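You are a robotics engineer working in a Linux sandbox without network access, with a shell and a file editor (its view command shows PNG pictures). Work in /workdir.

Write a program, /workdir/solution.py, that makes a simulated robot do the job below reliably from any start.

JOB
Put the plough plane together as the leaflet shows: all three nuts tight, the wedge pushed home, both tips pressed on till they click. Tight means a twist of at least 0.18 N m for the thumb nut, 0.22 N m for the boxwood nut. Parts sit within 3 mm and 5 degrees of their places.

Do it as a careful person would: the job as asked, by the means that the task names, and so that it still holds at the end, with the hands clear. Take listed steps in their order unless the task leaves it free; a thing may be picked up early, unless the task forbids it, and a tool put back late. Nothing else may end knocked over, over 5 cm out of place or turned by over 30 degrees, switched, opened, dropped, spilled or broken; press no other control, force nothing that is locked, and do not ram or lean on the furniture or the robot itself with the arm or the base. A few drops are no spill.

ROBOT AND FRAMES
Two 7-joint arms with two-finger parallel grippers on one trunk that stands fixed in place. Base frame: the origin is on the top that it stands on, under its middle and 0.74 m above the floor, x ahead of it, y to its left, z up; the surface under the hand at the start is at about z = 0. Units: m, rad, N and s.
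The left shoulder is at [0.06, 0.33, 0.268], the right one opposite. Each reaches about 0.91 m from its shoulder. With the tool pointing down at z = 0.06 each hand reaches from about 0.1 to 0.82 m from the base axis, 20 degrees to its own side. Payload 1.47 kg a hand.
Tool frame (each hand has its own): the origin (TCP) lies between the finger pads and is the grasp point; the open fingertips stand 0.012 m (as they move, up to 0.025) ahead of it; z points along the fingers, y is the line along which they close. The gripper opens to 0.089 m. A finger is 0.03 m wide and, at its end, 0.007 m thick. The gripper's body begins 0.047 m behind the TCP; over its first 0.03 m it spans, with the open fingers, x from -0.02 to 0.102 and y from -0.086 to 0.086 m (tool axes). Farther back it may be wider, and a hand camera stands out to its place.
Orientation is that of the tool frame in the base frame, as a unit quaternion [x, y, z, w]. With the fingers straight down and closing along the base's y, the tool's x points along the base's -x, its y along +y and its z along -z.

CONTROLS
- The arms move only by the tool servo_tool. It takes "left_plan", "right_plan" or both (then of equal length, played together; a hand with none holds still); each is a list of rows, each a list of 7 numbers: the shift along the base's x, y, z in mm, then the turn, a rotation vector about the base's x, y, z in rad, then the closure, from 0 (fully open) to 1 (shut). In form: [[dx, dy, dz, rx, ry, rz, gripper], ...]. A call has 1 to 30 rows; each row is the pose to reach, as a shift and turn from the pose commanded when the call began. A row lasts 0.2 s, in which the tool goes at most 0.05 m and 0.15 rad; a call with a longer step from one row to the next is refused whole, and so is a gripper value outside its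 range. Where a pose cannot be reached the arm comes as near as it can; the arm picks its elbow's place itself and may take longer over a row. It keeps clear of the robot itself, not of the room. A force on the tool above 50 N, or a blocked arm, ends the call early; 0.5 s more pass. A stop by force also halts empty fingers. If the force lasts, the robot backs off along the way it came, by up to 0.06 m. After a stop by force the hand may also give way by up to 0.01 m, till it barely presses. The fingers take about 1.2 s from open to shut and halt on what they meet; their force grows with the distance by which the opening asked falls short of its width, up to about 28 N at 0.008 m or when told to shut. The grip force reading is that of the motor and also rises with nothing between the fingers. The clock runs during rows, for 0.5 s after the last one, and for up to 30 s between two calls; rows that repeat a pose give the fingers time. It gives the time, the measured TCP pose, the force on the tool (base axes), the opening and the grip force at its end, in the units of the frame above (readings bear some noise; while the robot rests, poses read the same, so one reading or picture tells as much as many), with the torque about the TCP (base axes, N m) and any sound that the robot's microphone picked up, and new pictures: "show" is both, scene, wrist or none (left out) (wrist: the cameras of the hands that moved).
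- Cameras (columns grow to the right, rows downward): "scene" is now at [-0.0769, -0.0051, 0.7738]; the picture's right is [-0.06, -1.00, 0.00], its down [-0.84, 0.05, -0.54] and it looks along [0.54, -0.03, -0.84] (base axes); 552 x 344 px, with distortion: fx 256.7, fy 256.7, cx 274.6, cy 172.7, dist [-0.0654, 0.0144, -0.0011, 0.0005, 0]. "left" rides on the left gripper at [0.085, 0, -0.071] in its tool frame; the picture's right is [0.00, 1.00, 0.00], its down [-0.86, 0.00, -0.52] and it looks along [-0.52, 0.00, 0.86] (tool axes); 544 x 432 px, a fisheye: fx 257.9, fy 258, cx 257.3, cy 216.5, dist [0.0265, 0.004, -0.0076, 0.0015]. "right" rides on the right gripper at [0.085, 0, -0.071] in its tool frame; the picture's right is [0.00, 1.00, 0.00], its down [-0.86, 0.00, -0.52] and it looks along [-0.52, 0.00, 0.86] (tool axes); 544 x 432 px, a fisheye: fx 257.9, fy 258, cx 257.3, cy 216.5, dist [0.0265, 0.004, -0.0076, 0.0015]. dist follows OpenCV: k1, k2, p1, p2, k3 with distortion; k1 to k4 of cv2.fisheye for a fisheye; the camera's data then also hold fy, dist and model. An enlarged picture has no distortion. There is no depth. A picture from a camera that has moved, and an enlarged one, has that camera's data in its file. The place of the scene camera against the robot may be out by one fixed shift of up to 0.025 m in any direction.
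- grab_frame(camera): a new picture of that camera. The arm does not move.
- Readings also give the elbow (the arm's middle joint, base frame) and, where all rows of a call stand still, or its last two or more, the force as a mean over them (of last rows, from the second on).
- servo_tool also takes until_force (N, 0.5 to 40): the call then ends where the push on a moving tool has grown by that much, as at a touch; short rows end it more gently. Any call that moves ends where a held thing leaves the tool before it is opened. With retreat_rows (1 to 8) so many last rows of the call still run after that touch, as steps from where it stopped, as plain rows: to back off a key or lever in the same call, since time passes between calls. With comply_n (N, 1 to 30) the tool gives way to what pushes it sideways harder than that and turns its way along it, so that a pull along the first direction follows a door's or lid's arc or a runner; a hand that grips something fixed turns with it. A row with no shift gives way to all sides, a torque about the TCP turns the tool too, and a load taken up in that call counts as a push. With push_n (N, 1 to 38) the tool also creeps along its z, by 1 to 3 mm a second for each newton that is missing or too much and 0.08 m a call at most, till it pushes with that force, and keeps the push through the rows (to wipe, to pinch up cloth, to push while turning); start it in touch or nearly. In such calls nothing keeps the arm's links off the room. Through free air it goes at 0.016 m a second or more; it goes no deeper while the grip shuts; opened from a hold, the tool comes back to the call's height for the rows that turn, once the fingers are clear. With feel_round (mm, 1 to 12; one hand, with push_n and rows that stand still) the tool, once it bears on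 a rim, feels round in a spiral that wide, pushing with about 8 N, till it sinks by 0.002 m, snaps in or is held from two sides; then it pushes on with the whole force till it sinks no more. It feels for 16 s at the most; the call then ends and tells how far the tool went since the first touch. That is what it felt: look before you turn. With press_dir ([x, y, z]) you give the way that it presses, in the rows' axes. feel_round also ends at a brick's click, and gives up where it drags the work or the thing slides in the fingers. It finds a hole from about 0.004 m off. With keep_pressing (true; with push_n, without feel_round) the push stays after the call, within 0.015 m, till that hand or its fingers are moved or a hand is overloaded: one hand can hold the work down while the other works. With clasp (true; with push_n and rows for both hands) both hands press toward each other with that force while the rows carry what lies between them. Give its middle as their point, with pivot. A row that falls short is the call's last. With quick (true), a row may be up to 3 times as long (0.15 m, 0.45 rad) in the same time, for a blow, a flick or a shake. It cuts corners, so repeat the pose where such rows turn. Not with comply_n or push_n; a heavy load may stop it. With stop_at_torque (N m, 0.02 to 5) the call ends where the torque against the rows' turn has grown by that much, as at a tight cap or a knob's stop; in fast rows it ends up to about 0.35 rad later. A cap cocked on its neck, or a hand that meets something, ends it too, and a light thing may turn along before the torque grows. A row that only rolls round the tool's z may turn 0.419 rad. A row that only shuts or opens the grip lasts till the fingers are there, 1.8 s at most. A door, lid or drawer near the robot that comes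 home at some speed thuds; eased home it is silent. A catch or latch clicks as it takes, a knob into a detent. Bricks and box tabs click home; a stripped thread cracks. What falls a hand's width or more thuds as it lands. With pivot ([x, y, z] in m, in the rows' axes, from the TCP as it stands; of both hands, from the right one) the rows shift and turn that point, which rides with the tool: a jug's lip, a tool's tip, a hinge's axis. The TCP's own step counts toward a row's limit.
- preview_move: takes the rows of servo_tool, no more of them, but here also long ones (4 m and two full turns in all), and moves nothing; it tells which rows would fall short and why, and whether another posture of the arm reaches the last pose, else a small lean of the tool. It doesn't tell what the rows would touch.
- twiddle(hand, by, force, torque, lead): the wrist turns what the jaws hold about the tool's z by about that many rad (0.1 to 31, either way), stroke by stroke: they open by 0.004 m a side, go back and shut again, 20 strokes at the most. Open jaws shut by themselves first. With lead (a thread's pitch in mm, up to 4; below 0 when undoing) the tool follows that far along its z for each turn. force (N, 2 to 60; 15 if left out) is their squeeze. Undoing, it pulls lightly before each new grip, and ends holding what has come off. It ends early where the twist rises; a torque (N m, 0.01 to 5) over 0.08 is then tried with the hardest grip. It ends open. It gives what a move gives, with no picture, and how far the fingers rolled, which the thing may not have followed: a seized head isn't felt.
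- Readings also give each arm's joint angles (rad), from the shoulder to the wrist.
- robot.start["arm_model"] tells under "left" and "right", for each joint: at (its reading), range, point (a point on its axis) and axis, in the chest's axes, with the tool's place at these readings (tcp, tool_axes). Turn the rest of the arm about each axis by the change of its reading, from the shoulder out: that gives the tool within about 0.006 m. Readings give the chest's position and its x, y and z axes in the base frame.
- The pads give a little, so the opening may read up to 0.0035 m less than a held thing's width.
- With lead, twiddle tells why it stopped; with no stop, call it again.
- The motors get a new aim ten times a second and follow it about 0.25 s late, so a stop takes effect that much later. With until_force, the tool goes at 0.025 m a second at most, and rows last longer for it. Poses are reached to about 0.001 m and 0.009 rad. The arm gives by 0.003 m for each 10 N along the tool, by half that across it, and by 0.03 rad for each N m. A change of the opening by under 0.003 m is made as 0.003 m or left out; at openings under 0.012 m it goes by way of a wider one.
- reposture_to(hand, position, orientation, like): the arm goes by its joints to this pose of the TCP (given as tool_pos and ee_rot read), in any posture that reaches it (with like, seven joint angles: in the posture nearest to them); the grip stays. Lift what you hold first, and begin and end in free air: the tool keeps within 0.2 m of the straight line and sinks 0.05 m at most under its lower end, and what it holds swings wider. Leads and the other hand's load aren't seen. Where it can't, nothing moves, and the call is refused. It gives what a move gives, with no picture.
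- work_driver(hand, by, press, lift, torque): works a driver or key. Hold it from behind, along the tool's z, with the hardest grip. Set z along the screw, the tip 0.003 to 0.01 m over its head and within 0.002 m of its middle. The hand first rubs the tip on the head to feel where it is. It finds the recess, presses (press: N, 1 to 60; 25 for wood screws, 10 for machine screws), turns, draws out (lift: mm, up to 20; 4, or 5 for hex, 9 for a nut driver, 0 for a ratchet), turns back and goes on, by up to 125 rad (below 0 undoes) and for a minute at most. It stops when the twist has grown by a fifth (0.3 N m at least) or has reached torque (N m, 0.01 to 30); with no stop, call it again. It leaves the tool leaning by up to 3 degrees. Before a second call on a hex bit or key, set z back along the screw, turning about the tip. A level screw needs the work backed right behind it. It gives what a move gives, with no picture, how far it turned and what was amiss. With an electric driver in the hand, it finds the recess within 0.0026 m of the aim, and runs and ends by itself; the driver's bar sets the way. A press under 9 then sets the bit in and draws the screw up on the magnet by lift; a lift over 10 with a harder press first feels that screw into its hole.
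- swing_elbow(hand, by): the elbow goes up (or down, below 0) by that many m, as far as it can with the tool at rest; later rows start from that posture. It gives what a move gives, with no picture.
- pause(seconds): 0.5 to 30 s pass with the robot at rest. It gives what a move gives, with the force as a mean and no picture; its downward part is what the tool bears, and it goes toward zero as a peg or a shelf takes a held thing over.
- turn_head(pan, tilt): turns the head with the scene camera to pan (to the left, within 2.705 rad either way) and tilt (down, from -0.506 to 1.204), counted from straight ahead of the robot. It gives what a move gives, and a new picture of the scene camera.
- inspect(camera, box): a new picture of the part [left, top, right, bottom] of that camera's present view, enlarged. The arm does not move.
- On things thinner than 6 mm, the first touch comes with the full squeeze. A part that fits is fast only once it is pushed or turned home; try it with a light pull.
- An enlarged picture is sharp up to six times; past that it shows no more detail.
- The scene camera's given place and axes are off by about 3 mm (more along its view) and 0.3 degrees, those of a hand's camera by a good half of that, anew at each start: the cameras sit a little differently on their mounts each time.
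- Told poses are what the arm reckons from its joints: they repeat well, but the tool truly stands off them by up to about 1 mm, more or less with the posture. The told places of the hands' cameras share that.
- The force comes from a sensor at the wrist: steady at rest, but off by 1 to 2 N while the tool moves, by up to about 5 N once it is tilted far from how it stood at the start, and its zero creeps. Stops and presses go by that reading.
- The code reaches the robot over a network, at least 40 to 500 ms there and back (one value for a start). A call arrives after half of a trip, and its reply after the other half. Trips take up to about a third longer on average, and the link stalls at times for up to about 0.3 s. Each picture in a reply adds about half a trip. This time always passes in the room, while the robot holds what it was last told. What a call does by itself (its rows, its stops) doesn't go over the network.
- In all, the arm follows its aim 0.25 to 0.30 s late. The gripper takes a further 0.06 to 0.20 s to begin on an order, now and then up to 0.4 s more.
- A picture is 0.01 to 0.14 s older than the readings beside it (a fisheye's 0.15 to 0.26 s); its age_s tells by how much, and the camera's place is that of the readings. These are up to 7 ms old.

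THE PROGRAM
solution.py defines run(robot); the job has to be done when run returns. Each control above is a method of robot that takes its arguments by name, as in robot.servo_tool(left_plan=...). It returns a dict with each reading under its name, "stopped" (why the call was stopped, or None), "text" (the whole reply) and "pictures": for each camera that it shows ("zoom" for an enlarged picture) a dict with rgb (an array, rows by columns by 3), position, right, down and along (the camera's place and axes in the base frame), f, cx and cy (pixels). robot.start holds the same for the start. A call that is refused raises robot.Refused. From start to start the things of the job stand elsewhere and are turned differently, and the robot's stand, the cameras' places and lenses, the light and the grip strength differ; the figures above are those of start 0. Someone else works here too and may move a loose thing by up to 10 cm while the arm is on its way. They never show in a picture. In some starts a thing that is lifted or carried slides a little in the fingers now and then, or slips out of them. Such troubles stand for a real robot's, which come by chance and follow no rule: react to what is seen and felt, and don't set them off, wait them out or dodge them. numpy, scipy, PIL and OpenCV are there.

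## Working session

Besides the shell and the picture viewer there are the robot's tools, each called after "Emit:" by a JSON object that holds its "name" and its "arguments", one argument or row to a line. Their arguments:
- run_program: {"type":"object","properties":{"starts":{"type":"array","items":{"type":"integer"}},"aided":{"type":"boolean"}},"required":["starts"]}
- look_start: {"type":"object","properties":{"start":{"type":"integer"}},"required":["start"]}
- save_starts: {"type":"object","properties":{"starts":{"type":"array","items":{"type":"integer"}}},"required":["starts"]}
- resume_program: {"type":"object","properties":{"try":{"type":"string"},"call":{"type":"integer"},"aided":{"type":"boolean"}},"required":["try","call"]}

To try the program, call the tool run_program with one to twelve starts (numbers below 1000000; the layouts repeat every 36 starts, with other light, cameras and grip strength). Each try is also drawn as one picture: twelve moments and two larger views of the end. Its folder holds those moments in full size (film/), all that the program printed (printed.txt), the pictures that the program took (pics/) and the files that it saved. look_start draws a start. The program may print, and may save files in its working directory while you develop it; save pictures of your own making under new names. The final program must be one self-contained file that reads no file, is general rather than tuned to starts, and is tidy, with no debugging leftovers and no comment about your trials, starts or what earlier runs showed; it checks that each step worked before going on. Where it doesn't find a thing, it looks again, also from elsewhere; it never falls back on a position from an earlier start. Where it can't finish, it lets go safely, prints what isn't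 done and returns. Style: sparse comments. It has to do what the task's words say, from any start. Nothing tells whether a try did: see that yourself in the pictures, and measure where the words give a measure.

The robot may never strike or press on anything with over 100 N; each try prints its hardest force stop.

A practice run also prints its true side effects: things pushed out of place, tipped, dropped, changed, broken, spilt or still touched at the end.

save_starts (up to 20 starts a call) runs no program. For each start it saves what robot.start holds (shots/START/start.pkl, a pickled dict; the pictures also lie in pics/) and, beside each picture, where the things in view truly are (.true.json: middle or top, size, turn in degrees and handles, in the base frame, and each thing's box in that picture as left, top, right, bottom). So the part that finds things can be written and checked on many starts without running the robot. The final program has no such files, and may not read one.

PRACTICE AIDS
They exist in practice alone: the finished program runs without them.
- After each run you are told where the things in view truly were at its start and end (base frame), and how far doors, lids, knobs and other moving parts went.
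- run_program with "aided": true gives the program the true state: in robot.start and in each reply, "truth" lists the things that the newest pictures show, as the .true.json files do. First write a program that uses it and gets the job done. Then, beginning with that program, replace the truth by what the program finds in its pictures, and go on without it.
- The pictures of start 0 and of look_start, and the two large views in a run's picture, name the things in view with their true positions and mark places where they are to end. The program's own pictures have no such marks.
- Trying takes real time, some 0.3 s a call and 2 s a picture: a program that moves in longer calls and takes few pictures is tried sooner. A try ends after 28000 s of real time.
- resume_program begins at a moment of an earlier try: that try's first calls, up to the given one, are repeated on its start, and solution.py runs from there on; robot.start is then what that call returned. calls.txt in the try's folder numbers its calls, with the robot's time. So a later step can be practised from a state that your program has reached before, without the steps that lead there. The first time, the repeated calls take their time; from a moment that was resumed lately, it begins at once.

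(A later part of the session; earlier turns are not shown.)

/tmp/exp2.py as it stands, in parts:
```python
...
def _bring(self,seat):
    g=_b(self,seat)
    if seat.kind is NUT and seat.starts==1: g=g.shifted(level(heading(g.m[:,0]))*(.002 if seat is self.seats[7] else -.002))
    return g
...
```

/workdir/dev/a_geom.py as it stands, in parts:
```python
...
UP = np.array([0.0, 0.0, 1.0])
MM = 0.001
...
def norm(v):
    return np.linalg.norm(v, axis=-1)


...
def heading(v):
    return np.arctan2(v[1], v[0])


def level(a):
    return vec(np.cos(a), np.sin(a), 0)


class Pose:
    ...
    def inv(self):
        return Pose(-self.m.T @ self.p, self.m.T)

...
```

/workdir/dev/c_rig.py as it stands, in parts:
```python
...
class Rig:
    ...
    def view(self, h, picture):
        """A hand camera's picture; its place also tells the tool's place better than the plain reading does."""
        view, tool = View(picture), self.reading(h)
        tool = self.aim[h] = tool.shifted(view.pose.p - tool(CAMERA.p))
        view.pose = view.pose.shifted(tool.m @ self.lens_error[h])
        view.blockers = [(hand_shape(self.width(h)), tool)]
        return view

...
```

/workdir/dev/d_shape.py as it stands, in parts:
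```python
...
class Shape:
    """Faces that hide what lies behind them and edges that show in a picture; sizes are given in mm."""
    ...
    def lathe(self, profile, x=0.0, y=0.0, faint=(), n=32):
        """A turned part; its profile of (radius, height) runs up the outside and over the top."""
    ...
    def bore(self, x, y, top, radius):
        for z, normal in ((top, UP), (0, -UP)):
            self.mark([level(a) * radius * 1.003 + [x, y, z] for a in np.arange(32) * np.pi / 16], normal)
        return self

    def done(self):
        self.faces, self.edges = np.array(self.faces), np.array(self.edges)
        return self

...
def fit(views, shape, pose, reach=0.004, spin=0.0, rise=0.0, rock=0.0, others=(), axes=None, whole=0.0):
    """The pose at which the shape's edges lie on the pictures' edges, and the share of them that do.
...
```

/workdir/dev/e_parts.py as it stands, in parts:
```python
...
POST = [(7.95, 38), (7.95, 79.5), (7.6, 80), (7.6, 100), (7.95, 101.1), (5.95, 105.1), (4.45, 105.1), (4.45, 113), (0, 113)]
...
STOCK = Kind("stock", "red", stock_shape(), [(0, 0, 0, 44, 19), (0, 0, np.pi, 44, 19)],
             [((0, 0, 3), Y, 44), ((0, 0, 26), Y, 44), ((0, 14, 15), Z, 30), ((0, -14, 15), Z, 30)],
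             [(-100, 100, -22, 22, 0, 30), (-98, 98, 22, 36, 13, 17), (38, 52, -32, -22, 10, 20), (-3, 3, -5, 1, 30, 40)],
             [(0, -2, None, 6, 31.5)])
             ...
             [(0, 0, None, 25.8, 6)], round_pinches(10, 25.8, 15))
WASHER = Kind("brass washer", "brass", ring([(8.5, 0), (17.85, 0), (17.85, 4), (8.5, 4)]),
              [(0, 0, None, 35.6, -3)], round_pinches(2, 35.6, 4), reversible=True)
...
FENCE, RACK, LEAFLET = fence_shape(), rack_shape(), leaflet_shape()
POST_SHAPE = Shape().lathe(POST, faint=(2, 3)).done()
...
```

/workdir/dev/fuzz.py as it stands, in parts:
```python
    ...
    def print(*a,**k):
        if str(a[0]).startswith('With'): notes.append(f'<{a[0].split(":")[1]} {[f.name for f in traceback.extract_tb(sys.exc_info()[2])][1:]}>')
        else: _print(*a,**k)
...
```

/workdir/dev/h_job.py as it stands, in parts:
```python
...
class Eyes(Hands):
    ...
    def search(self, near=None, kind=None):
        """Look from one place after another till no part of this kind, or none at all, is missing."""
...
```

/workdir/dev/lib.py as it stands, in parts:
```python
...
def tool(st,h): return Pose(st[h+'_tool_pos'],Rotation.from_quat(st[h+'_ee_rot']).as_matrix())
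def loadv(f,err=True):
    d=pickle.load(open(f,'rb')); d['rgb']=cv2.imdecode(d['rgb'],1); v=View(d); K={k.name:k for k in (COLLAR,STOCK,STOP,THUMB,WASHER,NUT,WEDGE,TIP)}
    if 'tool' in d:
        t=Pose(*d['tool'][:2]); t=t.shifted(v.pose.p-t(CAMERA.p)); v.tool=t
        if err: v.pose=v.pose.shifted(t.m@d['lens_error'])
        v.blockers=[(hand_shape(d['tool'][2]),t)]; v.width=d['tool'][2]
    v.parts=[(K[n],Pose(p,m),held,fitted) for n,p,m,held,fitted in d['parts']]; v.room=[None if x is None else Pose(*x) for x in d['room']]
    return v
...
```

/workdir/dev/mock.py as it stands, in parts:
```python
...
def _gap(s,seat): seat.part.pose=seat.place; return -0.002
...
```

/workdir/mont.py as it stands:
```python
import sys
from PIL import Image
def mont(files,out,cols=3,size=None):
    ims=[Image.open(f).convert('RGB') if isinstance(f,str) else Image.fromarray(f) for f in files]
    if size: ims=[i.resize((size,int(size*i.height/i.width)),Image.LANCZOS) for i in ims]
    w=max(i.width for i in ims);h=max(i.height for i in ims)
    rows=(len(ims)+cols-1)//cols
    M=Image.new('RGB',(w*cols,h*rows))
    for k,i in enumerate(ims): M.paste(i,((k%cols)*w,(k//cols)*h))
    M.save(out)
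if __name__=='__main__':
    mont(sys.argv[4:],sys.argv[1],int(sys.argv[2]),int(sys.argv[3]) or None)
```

```bash
cd /workdir; for r in runs/04[789]_* runs/051_*; do awk -v r=$(basename $r) '/== pick/{k=($0 ~ /brass washer/); if(k) s=$0} k&&/^(held|target|  z-free|feel|lift|gap|pressed)/{o=o" | "$0} /checkpoint/{if(k)print r, o; o=""; k=0}' $r/log.txt; done | sed 's/ free \[[^]]*\] \[[^]]*\] [0-9.]*//g; s/  */ /g; s/brass washer//' | awk '{n=gsub(/lift/,"lift"); if(n>1||/pressed/) print}' | cut -c1-420; echo; grep -c "pick brass washer" runs/04[789]_*/log.txt runs/051_*/log.txt | awk -F: '{s+=$2}END{print s}'
```

```text
047_start203 | held [ 0.36 0.01 -1.39] 0.0 0.93 | target [ 1.96 -0.65 0.00] -0.0 0.67 | z-free [ 2.12 -1.13 3.65] 0.74 | feel 0 in by 7.0 | lift 4.0 short by [-0.78 0.46 1.82] | target [-1.20 -1.06 0.00] -0.0 0.62 | z-free [ 0.99 -0.55 1.62] 0.69 | gap  [-0.12 -0.23 1.56] 0.88 [brass truth-seen [ 0.17 1.27 -1.56] tilt 0] | pressed to [ 0.80 0.59 -0.18]
048_start211 | held [ 0.10 -0.32 0.74] 0.0 0.92 | target [-0.45 -0.01 0.00] -0.0 0.58 | z-free [ 1.10 -1.06 2.38] 0.73 | feel 0 in by 7.0 | lift 5.5 short by [-0.06 -0.42 4.64] | target [-0.07 -0.20 0.00] 0.0 0.61 | z-free [ 0.75 -0.76 1.52] 0.7 | gap  [-0.17 -0.17 1.72] 0.88 | pressed to [ 1.27 -0.63 0.82]
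048_start213 | held [ 0.48 0.36 -0.12] -0.0 0.82 | target [1.12 0.37 0.00] 0.0 0.5 | z-free [ 0.54 0.32 -3.53] 0.37 | feel 0 in by 7.0 | lift 5.5 short by [ 1.94 2.64 13.14] | lift 5.5 short by [ 1.94 2.64 12.94] | lift 5.5 short by [ 1.94 2.74 12.84] | lift 5.5 short by [ 2.04 2.74 12.84] | target [-0.96 -0.57 -0.00] 0.0 0.57 | z-free [0.02 0.01 0.05] 0.57 | gap  [-0.07 0.12 11.32] 0.4 | pressed to [ 0.52 2.04 23.02
048_start214 | target [-0.39 -0.56 0.00] 0.0 0.65 | z-free [ 0.94 -1.54 2.88] 0.79 | gap  [-0.22 -0.14 -1.97] 0.2 | pressed to [ 0.50 0.19 -3.88] | held [ 0.06 -0.46 0.40] 0.0 0.93 | target [-0.77 -0.57 -0.00] 0.0 0.63 | z-free [ 0.37 -0.61 0.97] 0.63 | feel 0 in by 7.0 | lift 0.5 short by [0.09 0.48 0.11] | target [ 0.71 -0.54 0.00] 0.0 0.66 | z-free [ 0.30 -0.49 0.95] 0.69 | gap brass washer [0.15 0.09 1.18] 0.86 
048_start216 | held [1.49 0.18 2.26] 0.0 0.84 | target [1.57 0.61 0.00] 0.0 0.5 | z-free [-0.02 -0.01 -0.09] 0.5 | feel 0 in by 7.0 | lift 10.0 short by [-0.51 1.24 17.89] | lift 10.0 short by [-0.51 1.24 17.79] | lift 10.0 short by [-0.41 1.24 17.79] | lift 10.0 short by [-0.41 1.24 17.79] | target [-2.29 -0.83 0.00] 0.0 0.58 | z-free [1.08 0.63 3.04] 0.58 | gap  [ 0.04 -0.07 19.40] 0.35 | pressed to [-0.58 1.08 25.
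048_start217 | held [-0.49 0.05 -0.66] -0.0 0.89 | target [ 0.94 -0.22 0.00] 0.0 0.63 | z-free [0.60 0.34 2.54] 0.59 | feel 0 in by 7.0 | lift 4.0 short by [ 0.11 1.51 15.48] | lift 4.0 short by [ 0.21 1.31 14.98] | lift 4.0 short by [ 0.61 1.81 14.28] | lift 4.0 short by [ 0.61 2.21 13.98] | target [-1.06 -0.13 0.00] 0.0 0.6 | z-free [0.33 0.20 0.94] 0.6 | gap  [-0.05 0.08 19.09] 0.38 | pressed to [-0.94 0.94 23.92]
049_start220 | held [-0.24 0.19 -0.15] 0.0 0.9 | target [-3.47 -2.43 0.00] 0.0 0.0 | z-free [0.00 0.00 0.00] 0.0 | feel 0 in by 11.0 | lift 7.5 short by [-0.59 -0.62 6.13] | target [ 2.31 -0.31 0.00] 0.0 0.76 | z-free [0.79 0.42 2.30] 0.84 | gap  [ 0.06 -0.11 3.77] 0.65 | pressed to [-0.62 0.70 -0.68]
049_start224 | held [-0.02 0.15 0.52] -0.0 0.76 | target [2.06 0.52 0.00] 0.0 0.47 | z-free [-0.05 -0.08 3.85] 0.62 | feel 0 in by 11.0 | lift 6.5 short by [ 1.13 2.05 15.53] | lift 6.5 short by [ 1.13 2.05 15.43] | lift 6.5 short by [ 1.23 2.05 15.33] | lift 6.5 short by [ 1.23 2.15 15.33] | target [-0.73 -0.61 0.00] 0.0 0.64 | z-free [0.50 0.30 1.45] 0.59 | gap  [-0.16 0.27 10.40] 0.36 | pressed to [-0.47 1.77 25.0
049_start225 | held [ 0.43 -0.37 0.94] 0.0 0.89 | target [ 1.20 -1.06 0.00] -0.0 0.54 | z-free [ 1.28 -0.75 2.25] 0.65 | feel 0 in by 11.0 | lift 3.5 short by [-0.35 0.98 3.31] | target [-0.31 0.33 0.00] -0.0 0.64 | z-free [ 0.93 -0.54 1.41] 0.69 | gap  [0.01 0.01 1.57] 0.89 | pressed to [-0.04 0.41 -0.18]
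049_start226 | held [0.14 0.17 0.10] 0.0 0.94 | target [ 0.26 -0.01 0.00] -0.0 0.53 | z-free [ 1.30 -0.76 2.39] 0.67 | feel 0 in by 11.0 | lift 4.0 short by [-0.47 -0.70 2.61] | target [ 0.72 -0.63 -0.00] -0.0 0.65 | z-free [-0.13 0.08 -0.22] 0.64 | gap  [-0.08 -0.14 2.23] 0.5 | pressed to [ 0.19 -0.20 -0.48]
049_start228 | held [-0.75 -0.21 1.28] 0.0 0.95 | target [-0.49 2.13 0.00] 0.0 0.71 | z-free [ 0.65 -0.66 1.36] 0.75 | feel 0 in by 11.0 | lift 4.5 short by [-0.68 -0.05 3.12] | target [0.11 0.13 0.00] 0.0 0.71 | z-free [ 0.42 -0.42 0.82] 0.75 | gap  [-0.03 -0.03 1.62] 0.84 | pressed to [ 0.44 -1.83 -0.18]
051_start246 | held [-0.46 0.20 0.93] 0.0 0.88 | target [1.58 0.54 0.00] 0.0 0.54 | z-free [0.35 0.16 5.18] 0.57 | feel 0 in by 8.33 | feel 1 in by 11.0 | lift 6.5 short by [ 0.84 2.78 14.73] | lift 6.5 short by [ 0.94 2.78 14.53] | lift 6.5 short by [ 1.04 2.88 14.53] | lift 6.5 short by [ 1.04 2.88 14.53] | target [-1.79 -0.71 0.00] 0.0 0.69 | z-free [0.59 0.29 1.63] 0.66 | gap  [-0.18 0.35 11.48] 0.37 | pressed to
051_start252 | held [0.19 0.53 1.83] 0.0 0.94 | target [-1.45 -1.14 0.00] 0.0 0.73 | z-free [1.05 1.02 2.22] 0.82 | feel 0 in by 11.0 | lift 6.0 short by [ 2.25 1.49 13.41] | lift 6.0 short by [ 2.35 1.49 13.31] | lift 6.0 short by [ 2.35 1.49 13.31] | lift 6.0 short by [ 2.35 1.49 13.31] | target [-0.62 -0.41 0.00] 0.0 0.68 | z-free [1.20 1.14 2.17] 0.69 | gap  [-0.12 0.12 14.61] 0.36 | pressed to [ 2.01 0.83 24.92]
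051_start252 | held [1.52 0.32 2.00] -0.0 0.85 | target [ 2.18 1.07 -0.00] -0.0 0.37 | z-free [-0.93 -0.48 -2.17] 0.41 | feel 0 in by 0.33 | feel 1 in by 11.0 | lift 7.5 short by [ 1.61 0.74 14.76] | lift 7.5 short by [ 1.61 0.74 14.76] | lift 7.5 short by [ 1.71 0.84 14.66] | lift 7.5 short by [ 1.71 0.84 14.66] | target [-1.15 0.35 0.00] -0.0 0.34 | z-free [0.98 0.50 2.22] 0.33 | gap  [-1.49 2.71 -3.58] 0.79 | held
051_start253 | held [-0.05 -0.28 1.82] 0.0 0.93 | target [-0.09 0.99 0.00] -0.0 0.75 | z-free [0.20 0.21 0.45] 0.77 | feel 0 in by 11.0 | lift 4.5 short by [ 1.52 1.84 12.51] | lift 4.5 short by [ 1.52 1.84 12.41] | lift 4.5 short by [ 1.52 1.84 12.41] | lift 4.5 short by [ 1.52 1.84 12.41] | target [ 0.54 -1.05 0.00] -0.0 0.66 | z-free [0.35 0.36 0.67] 0.65 | gap  [ 0.32 -0.31 13.96] 0.32 | pressed to [-0.77 1.64 24
051_start253 | held [ 0.60 -0.13 0.56] 0.0 0.89 | target [1.55 0.95 0.00] -0.0 0.52 | z-free [-0.03 -0.02 -0.15] 0.52 | feel 0 in by 11.0 | lift 7.0 short by [ 1.03 2.21 15.43] | lift 7.0 short by [ 1.13 2.21 15.23] | lift 7.0 short by [ 1.13 2.21 15.23] | lift 7.0 short by [ 1.23 2.21 15.23] | target [-1.92 -0.89 0.00] 0.0 0.57 | z-free [1.16 0.68 3.43] 0.58 | gap  [-0.01 0.01 19.48] 0.35 | pressed to [ 0.25 2.06 24
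051_start254 | held [1.64 0.04 0.16] 0.0 0.96 | target [ 0.11 -0.25 0.00] -0.0 0.54 | z-free [ 0.69 -0.70 1.63] 0.68 | feel 0 in by 11.0 | lift 4.5 short by [ 0.83 -0.06 3.31] | target [ 0.68 -0.25 0.00] 0.0 0.66 | z-free [ 0.32 -0.32 0.64] 0.71 | gap  [0.14 0.14 1.72] 0.61 | pressed to [1.26 0.30 0.22]

104
```

```bash
cd /workdir; for s in 246 253; do grep -n "pick brass washer" -A12 runs/051_start$s/log.txt | grep -E "pick|target|#" | cut -c1-90 | head -22; done; ls runs/051_start246/o*bring.jpg runs/051_start253/o*bring.jpg | tr '\n' ' '; cat dev/dbg.py | head -80
```

```text
236:== pick brass washer [ 0.70 -0.04  0.02] [(np.float64(0.0), 'right', (0, 0)), (np.floa
237-  #151 t333.2 r723 servo right_plan=14 p[0.6977,-0.0372,0.0835] F[-0.1,0.6,0.2] T[-0.0
238-  #152 t335.1 r726 servo right_plan=1 p[0.6963,-0.0381,0.0827] F[0.3,0.3,0.3] T[-0.05,
240-  #154 t338.2 r732 servo right_plan=6 until_force=6 p[0.6948,-0.0347,0.0382] F[0.2,0.4
241-  #155 t339.5 r734 servo right_plan=1 p[0.6948,-0.0346,0.0385] F[0.2,0.4,0.4] T[-0.05,
242-  #156 t343.1 r742 servo right_plan=11 p[0.4402,0.036,0.1584] F[0.2,0.6,-0.3] T[-0.08,
244-target [ 0.31 -0.01  0.00] 0.0 0.67
246-  #158 t344.8 r749 servo right_plan=2 p[0.4412,0.0351,0.1394] F[0.0,0.6,0.0] T[-0.1,0.
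247-  #159 t346.8 r753 servo right_plan=6 until_force=5 p[0.4408,0.0356,0.1245] F[-0.4,0.3
257:== pick brass washer [ 0.75 -0.04  0.02] [(np.float64(0.47), 'right', (0.3, 0)), (np.f
258-  #164 t355.8 r778 servo right_plan=11 p[0.7426,-0.0397,0.0826] F[0.3,0.8,0.1] T[-0.13
260-  #166 t358.8 r784 servo right_plan=6 until_force=6 p[0.7485,-0.0351,0.0393] F[0.1,0.6
261-  #167 t360.1 r786 servo right_plan=1 p[0.7484,-0.0352,0.0394] F[0.1,0.4,0.5] T[-0.08,
262-  #168 t362.9 r791 servo right_plan=8 p[0.5582,0.0346,0.1599] F[0.1,0.5,-0.3] T[-0.07,
264-target [1.58 0.54 0.00] 0.0 0.54
266-  #170 t364.8 r797 servo right_plan=2 p[0.5618,0.0352,0.1397] F[0.4,0.7,0.0] T[-0.1,0.
267-  #171 t367.1 r803 servo right_plan=6 until_force=5 p[0.5618,0.0358,0.1266] F[0.2,0.5,
269-  #172 t368.1 r805 servo right_plan=1 p[0.5615,0.035,0.1305] F[0.4,0.6,-0.5] T[-0.08,0
168:== pick brass washer [ 0.70 -0.04  0.02] [(np.float64(0.0), 'right', (0, 0)), (np.floa
169-  #129 t297.9 r668 servo right_plan=13 p[0.6959,-0.0352,0.0835] F[0.1,-0.2,0.1] T[0.02
170-  #130 t300.0 r671 servo right_plan=1 p[0.6946,-0.0363,0.0816] F[0.0,-0.6,-0.5] T[0.08
172-  #132 t302.9 r677 servo right_plan=6 until_force=6 p[0.6953,-0.0354,0.0365] F[0.3,-0.
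173-  #133 t304.5 r680 servo right_plan=1 p[0.6953,-0.0353,0.0369] F[0.2,-0.3,0.5] T[0.05,
174-  #134 t307.8 r686 servo right_plan=11 p[0.4401,0.0349,0.1575] F[0.0,-0.2,0.5] T[0.04,
176-target [-0.09  0.99  0.00] -0.0 0.75
178-  #136 t309.5 r692 servo right_plan=2 p[0.4419,0.0369,0.1398] F[0.3,0.0,-0.1] T[0.0,0.
179-  #137 t311.5 r696 servo right_plan=6 until_force=5 p[0.4422,0.0374,0.1244] F[-0.1,0.0
207:== pick brass washer [ 0.75 -0.04  0.02] [(np.float64(0.47), 'right', (0.3, 0)), (np.f
208-  #155 t338.8 r750 servo right_plan=11 p[0.7434,-0.0399,0.083] F[0.6,0.2,-0.3] T[-0.04
209-  #156 t340.4 r752 servo right_plan=1 p[0.7433,-0.0397,0.0828] F[0.6,-0.1,0.2] T[0.0,0
211-  #158 t343.3 r757 servo right_plan=6 until_force=6 p[0.7479,-0.0363,0.0391] F[0.1,-0.
212-  #159 t345.2 r760 servo right_plan=1 p[0.7476,-0.0359,0.039] F[0.2,-0.2,0.3] T[0.02,0
213-  #160 t347.8 r765 servo right_plan=8 p[0.5583,0.0337,0.1595] F[0.2,-0.1,0.2] T[0.01,0
215-target [1.55 0.95 0.00] -0.0 0.52
217-  #162 t349.6 r770 servo right_plan=2 p[0.5607,0.0349,0.14] F[0.7,0.2,0.3] T[-0.04,0.0
218-  #163 t351.6 r773 servo right_plan=6 until_force=5 p[0.5611,0.0355,0.1263] F[-0.7,-0.
runs/051_start246/o025_bring.jpg runs/051_start246/o037_bring.jpg runs/051_start246/o050_bring.jpg runs/051_start246/o066_bring.jpg runs/051_start246/o118_bring.jpg runs/051_start246/o157_bring.jpg runs/051_start246/o169_bring.jpg runs/051_start246/o199_bring.jpg runs/051_start246/o234_bring.jpg runs/051_start246/o290_bring.jpg runs/051_start246/o309_bring.jpg runs/051_start246/o322_bring.jpg runs/051_start253/o032_bring.jpg runs/051_start253/o050_bring.jpg runs/051_start253/o063_bring.jpg runs/051_start253/o085_bring.jpg runs/051_start253/o098_bring.jpg runs/051_start253/o135_bring.jpg runs/051_start253/o161_bring.jpg runs/051_start253/o188_bring.jpg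 runs/051_start253/o238_bring.jpg runs/051_start253/o274_bring.jpg runs/051_start253/o296_bring.jpg runs/051_start253/o312_bring.jpg 
import pickle as _pk, time as _tm, os as _os, json as _js
from PIL import Image as _Im
np.set_printoptions(precision=2, suppress=True, linewidth=200, floatmode='fixed')
_LOG=open('log.txt','w')
_SEEN=[]; _N=[0]; _T0=_tm.time()
def log(*a):
    print(*[round(x,2) if isinstance(x,float) else x for x in a],file=_LOG); _LOG.flush()
_SKIP=('left_','right_','chest','head pan','time_s','left joints allow','right joints allow')
def debug_call(rig,name,args,reply):
    _N[0]+=1; rig.truth=reply.get('truth') or getattr(rig,'truth',[])
    if _N[0]==1: _SEEN.extend((t['name'],vec(*t['centre'])) for t in rig.robot.start.get('truth') or [])
    for t in reply.get('truth') or []:
        c=vec(*t['centre'])
        if not any(n==t['name'] and norm(c-p)<.004 for n,p in _SEEN):
            _SEEN.append((t['name'],c))
            if c[2]<.03 or t['tilt']>10: log('    TRUTH new',t['name'],c/MM,'yaw',t['yaw'],'tilt',t['tilt'])
    if name=='inspect': return
    h=args.get('hand') or args.get('camera') or ('left' if 'left_plan' in args else 'right')
    a={k:(len(v) if k.endswith('plan') else np.round(v,3).tolist() if isinstance(v,list) else v) for k,v in args.items() if k not in('hand','orientation','position')}
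    extra=[l for l in reply['text'].split('\n') if not l.startswith(_SKIP)]
    s=''
    if h in HANDS and h+'_tool_pos' in reply:
        s=f"p{reply[h+'_tool_pos']} F{reply[h+'_force']} T{reply[h+'_ft_torque']} w{reply[h+'_grip_width']} g{reply[h+'_finger_force']}"
    log(f"  #{_N[0]} t{reply.get('time_s')} r{_tm.time()-_T0:.0f} {name[:5]} {' '.join(f'{k}={v}' for k,v in a.items())} {s}".replace(', ',','),*extra)
def keep(name,obj):
    _pk.dump(obj,open(name+'.pkl','wb'))
def show(name,rgb):
    _Im.fromarray(rgb).save(name+'.png')
def debug_picture(rig,camera,picture):
    d=dict(picture); d['camera']=camera; d['truth']=getattr(rig,'truth',[])
    if camera in HANDS:
        x=rig.reading(camera); d['tool']=(x.p,x.m,rig.width(camera)); d['lens_error']=rig.lens_error[camera]
    r=rig.room; d['parts']=[(p.kind.name,p.pose.p,p.pose.m,p.held,p.fitted) for p in r.parts]
    d['room']=[None if x is None else (x.p,x.m) for x in (r.fence,r.rack,r.leaflet)]
    d['rgb']=cv2.imencode('.png',d['rgb'])[1]
    keep(f'v{_N[0]:03d}',d)
def overlay(v,name,items):
    im=v.rgb.copy()
    for sh,po,*rest in items:
        o=Outline(v,sh,po,0.001,*rest)
        if len(o.uv)==0: continue
        for p,s in zip(o.uv,o.support()): cv2.circle(im,tuple(np.int32(p*16)),14,(0,255,0) if s else (255,0,0),-1,cv2.LINE_AA,4)
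    _Im.fromarray(im).save(f'o{_N[0]:03d}_{name}.jpg',quality=90)
def note(*a): pass
def where():
    import traceback,sys
    return [f'{f.name}:{f.lineno}' for f in traceback.extract_tb(sys.exc_info()[2])][1:]
def truth_note(rig,kind,pose):
    T=[t for t in getattr(rig,'truth',[]) if kind.name in t['name']]
    if not T: return ''
    t=min(T,key=lambda t:norm(vec(*t['centre'])-pose(kind.middle)))
    return f"[{kind.name[:5]} truth-seen {pose.m.T@(vec(*t['centre'])-pose(kind.middle))/MM if not kind.round else (vec(*t['centre'])-pose(kind.middle))/MM} tilt {t['tilt']}]"
_K={k.name:k for k in (COLLAR,STOCK,STOP,THUMB,WASHER,NUT,WEDGE,TIP)}
_RES=[None]
if RESUME: Job.find_fence=lambda s:None; _search=Job.search; Job.search=lambda s,*a,**k:_search(s,*a,**k) if a or k else None
def checkpoint(job,i):
    rig,room=job.rig,job.room; P=lambda x:None if x is None else (x.p,x.m); Q=lambda x:None if x is None else Pose(*x)
    if RESUME and _RES[0] is None:
        d=_pk.load(open(RESUME,'rb')); _RES[0]=d['i']; _N[0]=d['n']
        room.parts=[]
        for n,p,m,f in d['parts']: room.parts.append(Part(_K[n],Pose(p,m))); room.parts[-1].fitted=f
        room.fence,room.rack,room.leaflet=[Q(x) for x in d['room']]
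        for s,(k,pl) in zip(job.seats,d['seats']): s.part=None if k is None else room.parts[k]; s.place=Q(pl)
        job.parked,job.calibrated,rig.lens_error,rig.closure,job.hand,rig.resting=d['misc']
        rig.lens={}
        for n,(shape,p,m,f,c,model,dist) in d['lens'].items():
            rig.lens[n]=View(dict(rgb=np.zeros(shape,np.uint8),position=p,right=m[:,0],down=m[:,1],along=m[:,2],f=f[0],fy=f[1],cx=c[0],cy=c[1],model=model,dist=dist))
    if _RES[0] is not None and i<_RES[0]: return True
    if ONLY and i not in ONLY: return True
    if STOP_AT is not None and i>STOP_AT: return True
    keep(f'ck{i}',dict(i=i,n=_N[0],parts=[(p.kind.name,p.pose.p,p.pose.m,p.fitted) for p in room.parts],room=[P(x) for x in (room.fence,room.rack,room.leaflet)],
        seats=[(None if s.part is None else room.parts.index(s.part),P(s.place)) for s in job.seats],lens={n:(v.rgb.shape,v.told.p,v.told.m,v.f,v.centre,v.model,v.dist) for n,v in rig.lens.items()},misc=(job.parked,job.calibrated,rig.lens_error,rig.closure,job.hand,rig.resting)))
    log('checkpoint',i,'after call',_N[0])
    if STOP_AT is not None and i>=STOP_AT: return True
    return False
def dump(job,name,**more):
    rig,r=job.rig,job.room
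    keep(f'{name}{_N[0]}',dict(state={k:v for k,v in rig.state.items() if k!='pictures'},parts=[(p.kind.name,p.pose.p,p.pose.m,p.held,p.fitted) for p in r.parts],
        room=[None if x is None else (x.p,x.m) for x in (r.fence,r.rack,r.leaflet)],load=rig.load,**more))
```

```bash
cd /workdir; python3 mont.py /tmp/m.jpg 3 480 runs/051_start246/o157_bring.jpg runs/051_start246/o169_bring.jpg runs/051_start253/o135_bring.jpg runs/051_start253/o161_bring.jpg runs/051_start252/o168_bring.jpg runs/051_start252/o194_bring.jpg; cat dev/lib.py
```

```text
import sys,pickle,time,glob,json; sys.path.insert(0,'/workdir')
for f in PIECES if 'PIECES' in globals() else ('a_geom','b_arm','d_shape','e_parts'): exec(compile(''.join(l if '#DBG' not in l or f=='f_find' else '\n' for l in open(f'/workdir/dev/{f}.py')),f'/workdir/dev/{f}.py','exec'))
from mont import mont
np.set_printoptions(precision=2,suppress=True,linewidth=200)
def draw(v,items,scale=1):
    im=v.rgb.copy() if scale==1 else cv2.resize(v.rgb,None,fx=scale,fy=scale,interpolation=cv2.INTER_CUBIC)
    for sh,po,*rest in items:
        o=Outline(v,sh,po,0.001,*rest)
        if len(o.uv)==0: continue
        for p,s in zip(o.uv,o.support()): cv2.circle(im,tuple(np.int32(((p+.5)*scale-.5)*16)),14,(0,255,0) if s else (255,0,0),-1,cv2.LINE_AA,4)
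    return im
def start(s): return pickle.load(open(f'/workdir/shots/{s}/start.pkl','rb'))
def tool(st,h): return Pose(st[h+'_tool_pos'],Rotation.from_quat(st[h+'_ee_rot']).as_matrix())
def loadv(f,err=True):
    d=pickle.load(open(f,'rb')); d['rgb']=cv2.imdecode(d['rgb'],1); v=View(d); K={k.name:k for k in (COLLAR,STOCK,STOP,THUMB,WASHER,NUT,WEDGE,TIP)}
    if 'tool' in d:
        t=Pose(*d['tool'][:2]); t=t.shifted(v.pose.p-t(CAMERA.p)); v.tool=t
        if err: v.pose=v.pose.shifted(t.m@d['lens_error'])
        v.blockers=[(hand_shape(d['tool'][2]),t)]; v.width=d['tool'][2]
    v.parts=[(K[n],Pose(p,m),held,fitted) for n,p,m,held,fitted in d['parts']]; v.room=[None if x is None else Pose(*x) for x in d['room']]
    return v
def note(*a): pass
```

View /tmp/m.jpg

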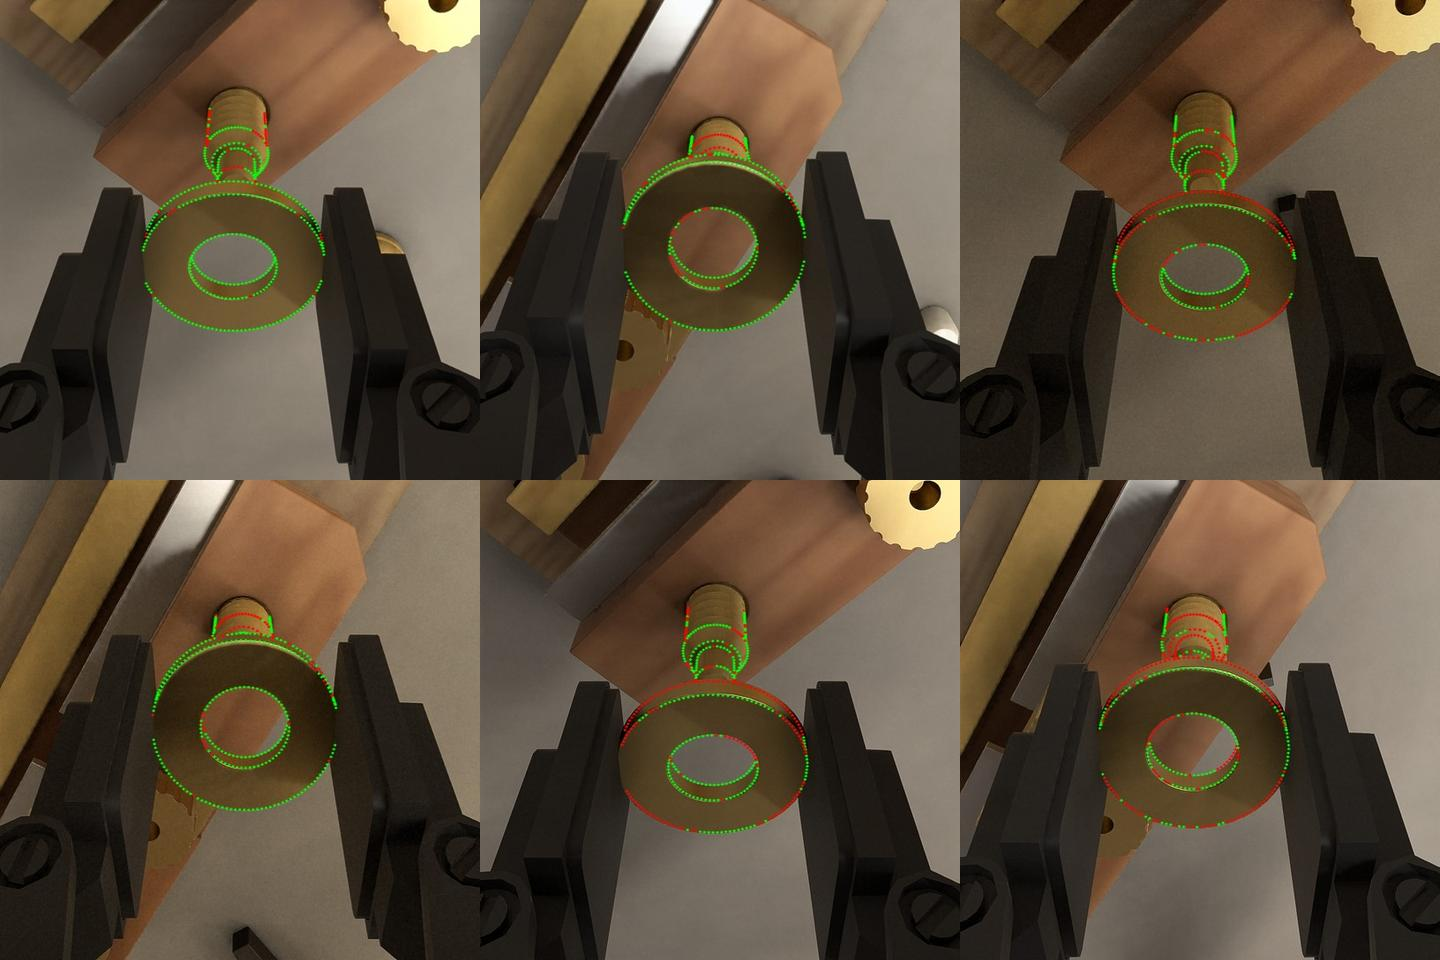

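```bash
cd /workdir; export OMP_NUM_THREADS=1; cat > /tmp/wloc.py <<'EOF'
exec(open('/workdir/dev/lib.py').read())
import re,os
RIM=Shape().lathe([(7.6,80)]+POST[3:],faint=(0,1)).bore(0,0,80,8.4); RIM.edges=[e for e in RIM.edges if e[0][2]>0.01]; RIM=RIM.done()
rows=[]
for r in sorted(glob.glob('runs/04[89]_*')+glob.glob('runs/051_*')):
    fs=sorted(glob.glob(r+'/o*_bring.jpg')); gs=sorted(glob.glob(r+'/o*_gap.jpg'))
    for f in fs:
        n=re.search(r'o(\d+)_',f).group(1); v=loadv(f'{r}/v{n}.pkl')
        held=[p for p in v.parts if p[2]]
        if not held or held[0][0] is not WASHER: continue
        g=next((x for x in gs if os.path.basename(x)>os.path.basename(f)),None)
        m=re.search(r'o(\d+)_',g).group(1); w=loadv(f'{r}/v{m}.pkl')
        if int(m)-int(n)>25: continue
        fence=v.room[0]; wp=held[0][1]
        wp=fit([v],WASHER.shape,wp,0.004,rise=0.002)[0]
        base=min((fence*Pose([x,0,0]) for x in (-.06,.06)),key=lambda b:norm((b.p-wp.p)[:2]))
        stock=[p for p in v.parts if p[0] is STOCK][0][1]
        oth=lambda view,skip:[(k.shape,wp if h else p) for k,p,h,f in view.parts if k is not skip]
        hd=level(heading(v.tool.m[:,0]))
        ref,s0=fit([w],POST_SHAPE,base,0.0035,others=oth(w,None))
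        a,s1=fit([v],POST_SHAPE,base,0.0035,others=oth(v,None))
        b,s2=fit([v],STOCK.shape,stock,0.0035,0.012,others=oth(v,STOCK)+[(FENCE,fence)])
        side=np.sign(fence.inv()(base.p)[0]); bp=b([side*.06,0.002,0])
        c,s3=fit([v],RIM,base,0.0035,others=oth(v,STOCK))
        d,s4=fit([v],POST_SHAPE,Pose(bp*[1,1,0]),0.0008,others=oth(v,None))
        e=lambda p:((p-ref.p)@hd/MM,(p-ref.p)@np.cross(UP,hd)/MM)
        row=[v.tool.tilt,s0,s1,s2,s3,*e(base.p),*e(a.p),*e(bp),*e(c.p),*e(d.p)]
        rows.append(row); print(r[5:],n,np.array(row),flush=True)
R=np.array(rows); np.save('/tmp/wloc.npy',R)
for name,sel in (('up',R[:,0]<0.1),('lean',R[:,0]>0.1)):
    print(name,sel.sum(),'mean',R[sel,5:].mean(0),'sd',R[sel,5:].std(0),'max',np.abs(R[sel,5:]).max(0))
EOF
timeout 560 python3 /tmp/wloc.py | tail -50
```

```text
048_start217 144 [ 0.3   0.6   0.63  0.9   0.46  0.29  0.25  0.98 -0.41 -0.57 -0.02 -0.6  -0.49 -0.12 -0.39]
049_start219 142 [ 0.    0.74  0.68  0.64  0.68 -1.37 -0.5  -0.14 -0.32 -0.84 -0.41 -0.15 -0.33 -0.14 -0.32]
049_start219 154 [ 0.01  0.74  0.64  0.77  0.62 -1.24 -0.85 -1.01  0.13 -0.89 -0.09 -0.86  0.16 -1.02  0.15]
049_start220 133 [ 0.01  0.77  0.78  0.74  0.74 -1.86  1.25 -0.57  0.13 -0.18 -0.4  -0.6   0.12 -0.58  0.13]
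049_start220 145 [ 0.31  0.76  0.    0.66  0.71 -1.83  1.44 -6.06  1.12 -1.07  0.53 -0.05 -0.09 -0.14 -0.03]
049_start221 167 [ 0.01  0.64  0.59  0.84  0.58 -0.07  0.69 -0.18  1.23 -0.99  0.58 -0.16  1.25 -0.18  1.23]
049_start221 179 [ 0.01  0.63  0.74  0.83  0.72  0.28  0.07  0.41 -0.68 -0.86 -0.67  0.36 -0.67  0.41 -0.68]
049_start222 132 [ 0.    0.62  0.57  0.9   0.5  -0.72 -0.45 -0.52 -0.5  -0.2  -0.77 -0.37 -0.43 -0.52 -0.5 ]
049_start222 144 [ 0.01  0.63  0.64  0.87  0.68 -0.08 -0.94 -0.62 -0.32 -0.75  0.23 -0.57 -0.36 -0.62 -0.32]
049_start223 123 [ 0.    0.77  0.77  0.79  0.76 -0.88 -0.75 -0.68  0.17 -2.22  0.55 -0.73  0.16 -0.68  0.17]
049_start223 135 [ 0.01  0.67  0.65  0.82  0.7  -0.73 -0.98 -0.08 -0.37 -0.71 -0.24  0.04 -0.35 -0.08 -0.37]
049_start224 142 [ 0.    0.55  0.58  0.7   0.63 -0.61  0.2  -0.22  0.06 -0.4  -0.42 -0.17  0.04 -0.22  0.06]
049_start224 154 [ 0.3   0.65  0.47  0.85  0.51 -1.1   0.75  0.94  0.16 -1.43  0.41 -0.5   0.05  0.91  0.16]
049_start225 145 [ 0.01  0.64  0.55  0.82  0.58 -1.14  0.18  0.43 -0.13 -0.36 -0.38  0.45 -0.14  0.43 -0.14]
049_start225 163 [ 0.    0.7   0.6   0.74  0.62 -1.   -0.17  0.05  0.06 -0.8   0.36  0.04  0.09  0.05  0.06]
049_start226 143 [ 0.    0.65  0.53  0.86  0.56 -1.16  0.06 -0.94  0.18 -1.68  0.36 -0.89  0.15 -0.94  0.18]
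049_start226 161 [ 0.01  0.61  0.64  0.63  0.68 -1.02 -0.73 -1.24 -0.93 -1.54 -0.79 -1.26 -0.93 -1.25 -0.93]
049_start227 140 [ 0.    0.58  0.61  0.76  0.56 -1.67  0.26 -0.61 -0.51 -2.03 -0.62 -0.64 -0.51 -0.61 -0.5 ]
049_start227 152 [ 0.01  0.62  0.65  0.7   0.65 -0.99  0.2  -0.12 -0.22 -1.27 -0.53 -0.16 -0.26 -0.12 -0.23]
049_start228 141 [ 0.    0.69  0.66  0.83  0.64  0.99 -1.3  -0.06 -0.07 -0.53 -0.05  0.03 -0.08 -0.06 -0.06]
049_start228 153 [ 0.    0.71  0.72  0.63  0.71  1.88 -1.32  0.02 -0.17 -0.13  0.3   0.04 -0.18  0.02 -0.17]
049_start229 121 [ 0.    0.64  0.69  0.9   0.69  0.32 -0.27 -0.02 -0.13 -0.53 -0.68  0.01 -0.12 -0.02 -0.14]
049_start229 133 [ 0.    0.68  0.66  0.84  0.64  0.24 -0.38  0.14 -0.24 -0.49  0.13  0.13 -0.23  0.14 -0.24]
049_start230 115 [ 0.    0.66  0.67  0.72  0.66 -1.36 -0.02 -0.64 -0.35 -1.35 -0.38 -0.62 -0.36 -0.64 -0.35]
049_start230 127 [ 0.01  0.64  0.63  0.8   0.58 -0.88 -0.4  -0.02 -0.03  0.18 -0.01  0.14  0.02 -0.02 -0.03]
051_start238 131 [ 0.    0.67  0.75  0.88  0.76 -2.1   1.37 -0.85  0.1  -2.7   0.41 -0.9   0.11 -0.85  0.11]
051_start238 143 [ 0.01  0.75  0.63  0.84  0.64 -1.59  0.18 -0.51 -0.07 -1.75 -0.34 -0.51 -0.07 -0.5  -0.07]
051_start244 131 [ 0.    0.63  0.57  0.67  0.59 -0.68  0.57 -0.28  0.35  0.48  1.06 -0.23  0.32 -0.28  0.35]
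051_start244 143 [ 0.    0.63  0.67  0.57  0.62 -1.03 -0.42 -0.32 -0.25  1.03  0.21 -0.17 -0.22 -0.31 -0.23]
051_start246 157 [ 0.    0.71  0.67  0.84  0.65 -0.77 -0.44 -0.55 -0.67 -0.61 -1.17 -0.55 -0.68 -0.54 -0.68]
051_start246 169 [ 0.3   0.69  0.54  0.86  0.5   0.27  0.04  1.91 -0.29 -0.05  0.1  -0.53 -0.36  0.37 -0.29]
051_start247 162 [ 0.    0.63  0.62  0.77  0.65  0.33  0.6   0.38  0.02 -0.82  0.3   0.28  0.01  0.38  0.02]
051_start247 174 [ 0.01  0.65  0.58  0.72  0.6  -0.6   0.98 -0.57 -0.49 -0.54 -0.42 -0.48 -0.47 -0.58 -0.5 ]
051_start248 130 [ 0.    0.66  0.57  0.73  0.59 -0.57  0.07 -0.86  0.15 -1.43  0.21 -0.87  0.14 -0.86  0.15]
051_start248 142 [ 0.    0.69  0.67  0.69  0.66 -0.21 -0.33  0.01 -0.35  0.39 -0.06  0.09 -0.34  0.   -0.35]
051_start249 136 [ 0.    0.82  0.75  0.76  0.7   0.38 -0.57 -0.11  0.41 -1.27  0.51 -0.12  0.4  -0.11  0.41]
051_start249 148 [ 0.29  0.82  0.5   0.71  0.46  1.31 -0.1   0.98  0.78  0.02  1.19 -0.05  0.45 -0.01  0.87]
051_start250 119 [ 0.    0.54  0.52  0.72  0.5  -0.13  1.18  0.06  0.13 -0.29  0.18  0.48  0.16  0.07  0.13]
051_start250 131 [ 0.01  0.61  0.6   0.75  0.56 -0.24  0.61 -0.31  0.07 -1.76  0.43 -0.36  0.02 -0.32  0.07]
051_start251 131 [ 0.01  0.59  0.65  0.7   0.61 -0.35 -0.71  0.02 -0.13 -0.7   0.03 -0.03 -0.14  0.01 -0.13]
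051_start251 143 [ 0.3   0.58  0.45  0.9   0.61  0.34  0.19 -0.72 -0.46 -1.18 -0.05 -1.12 -0.78 -0.68 -0.55]
051_start252 168 [ 0.    0.68  0.73  0.72  0.71  2.55 -0.37  0.73 -0.15  1.84 -0.67  0.76 -0.15  0.73 -0.15]
051_start252 194 [ 0.15  0.66  0.38  0.92  0.44  1.3  -0.65  3.73 -0.8   0.05 -0.46 -0.22 -0.7  -0.35 -0.73]
051_start252 254 [ 0.    0.58  0.63  0.88  0.59  1.77 -0.57  0.41 -0.08  1.24  0.16  0.48 -0.07  0.41 -0.08]
051_start253 135 [ 0.    0.66  0.75  0.63  0.72 -0.28  0.35  0.35  1.12  0.21  0.59  0.25  1.12  0.35  1.13]
051_start253 161 [ 0.3   0.57  0.53  0.89  0.63  0.29 -0.23  2.09 -0.18 -0.14  0.39  0.53 -0.22  1.13 -0.21]
051_start254 146 [ 0.01  0.66  0.54  0.75  0.56 -0.9  -0.2  -0.66 -0.3  -1.72 -0.57 -0.72 -0.31 -0.66 -0.3 ]
051_start254 164 [ 0.01  0.64  0.62  0.74  0.63  0.75 -0.04  0.48 -0.4   0.24 -0.88  0.55 -0.37  0.49 -0.39]
up 55 mean [-0.51 -0.15 -0.24 -0.05 -0.66 -0.05 -0.2  -0.05 -0.24 -0.05] sd [0.91 0.72 0.42 0.37 0.87 0.49 0.42 0.37 0.42 0.37] max [2.55 2.28 1.24 1.23 2.7  1.17 1.26 1.25 1.25 1.23]
lean 12 mean [ 0.14  0.28  0.56  0.01 -0.51  0.24 -0.18 -0.18  0.04 -0.1 ] sd [0.85 0.6  2.33 0.54 0.56 0.47 0.47 0.39 0.53 0.45] max [1.83 1.44 6.06 1.12 1.43 1.19 1.12 0.78 1.13 0.87]
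```

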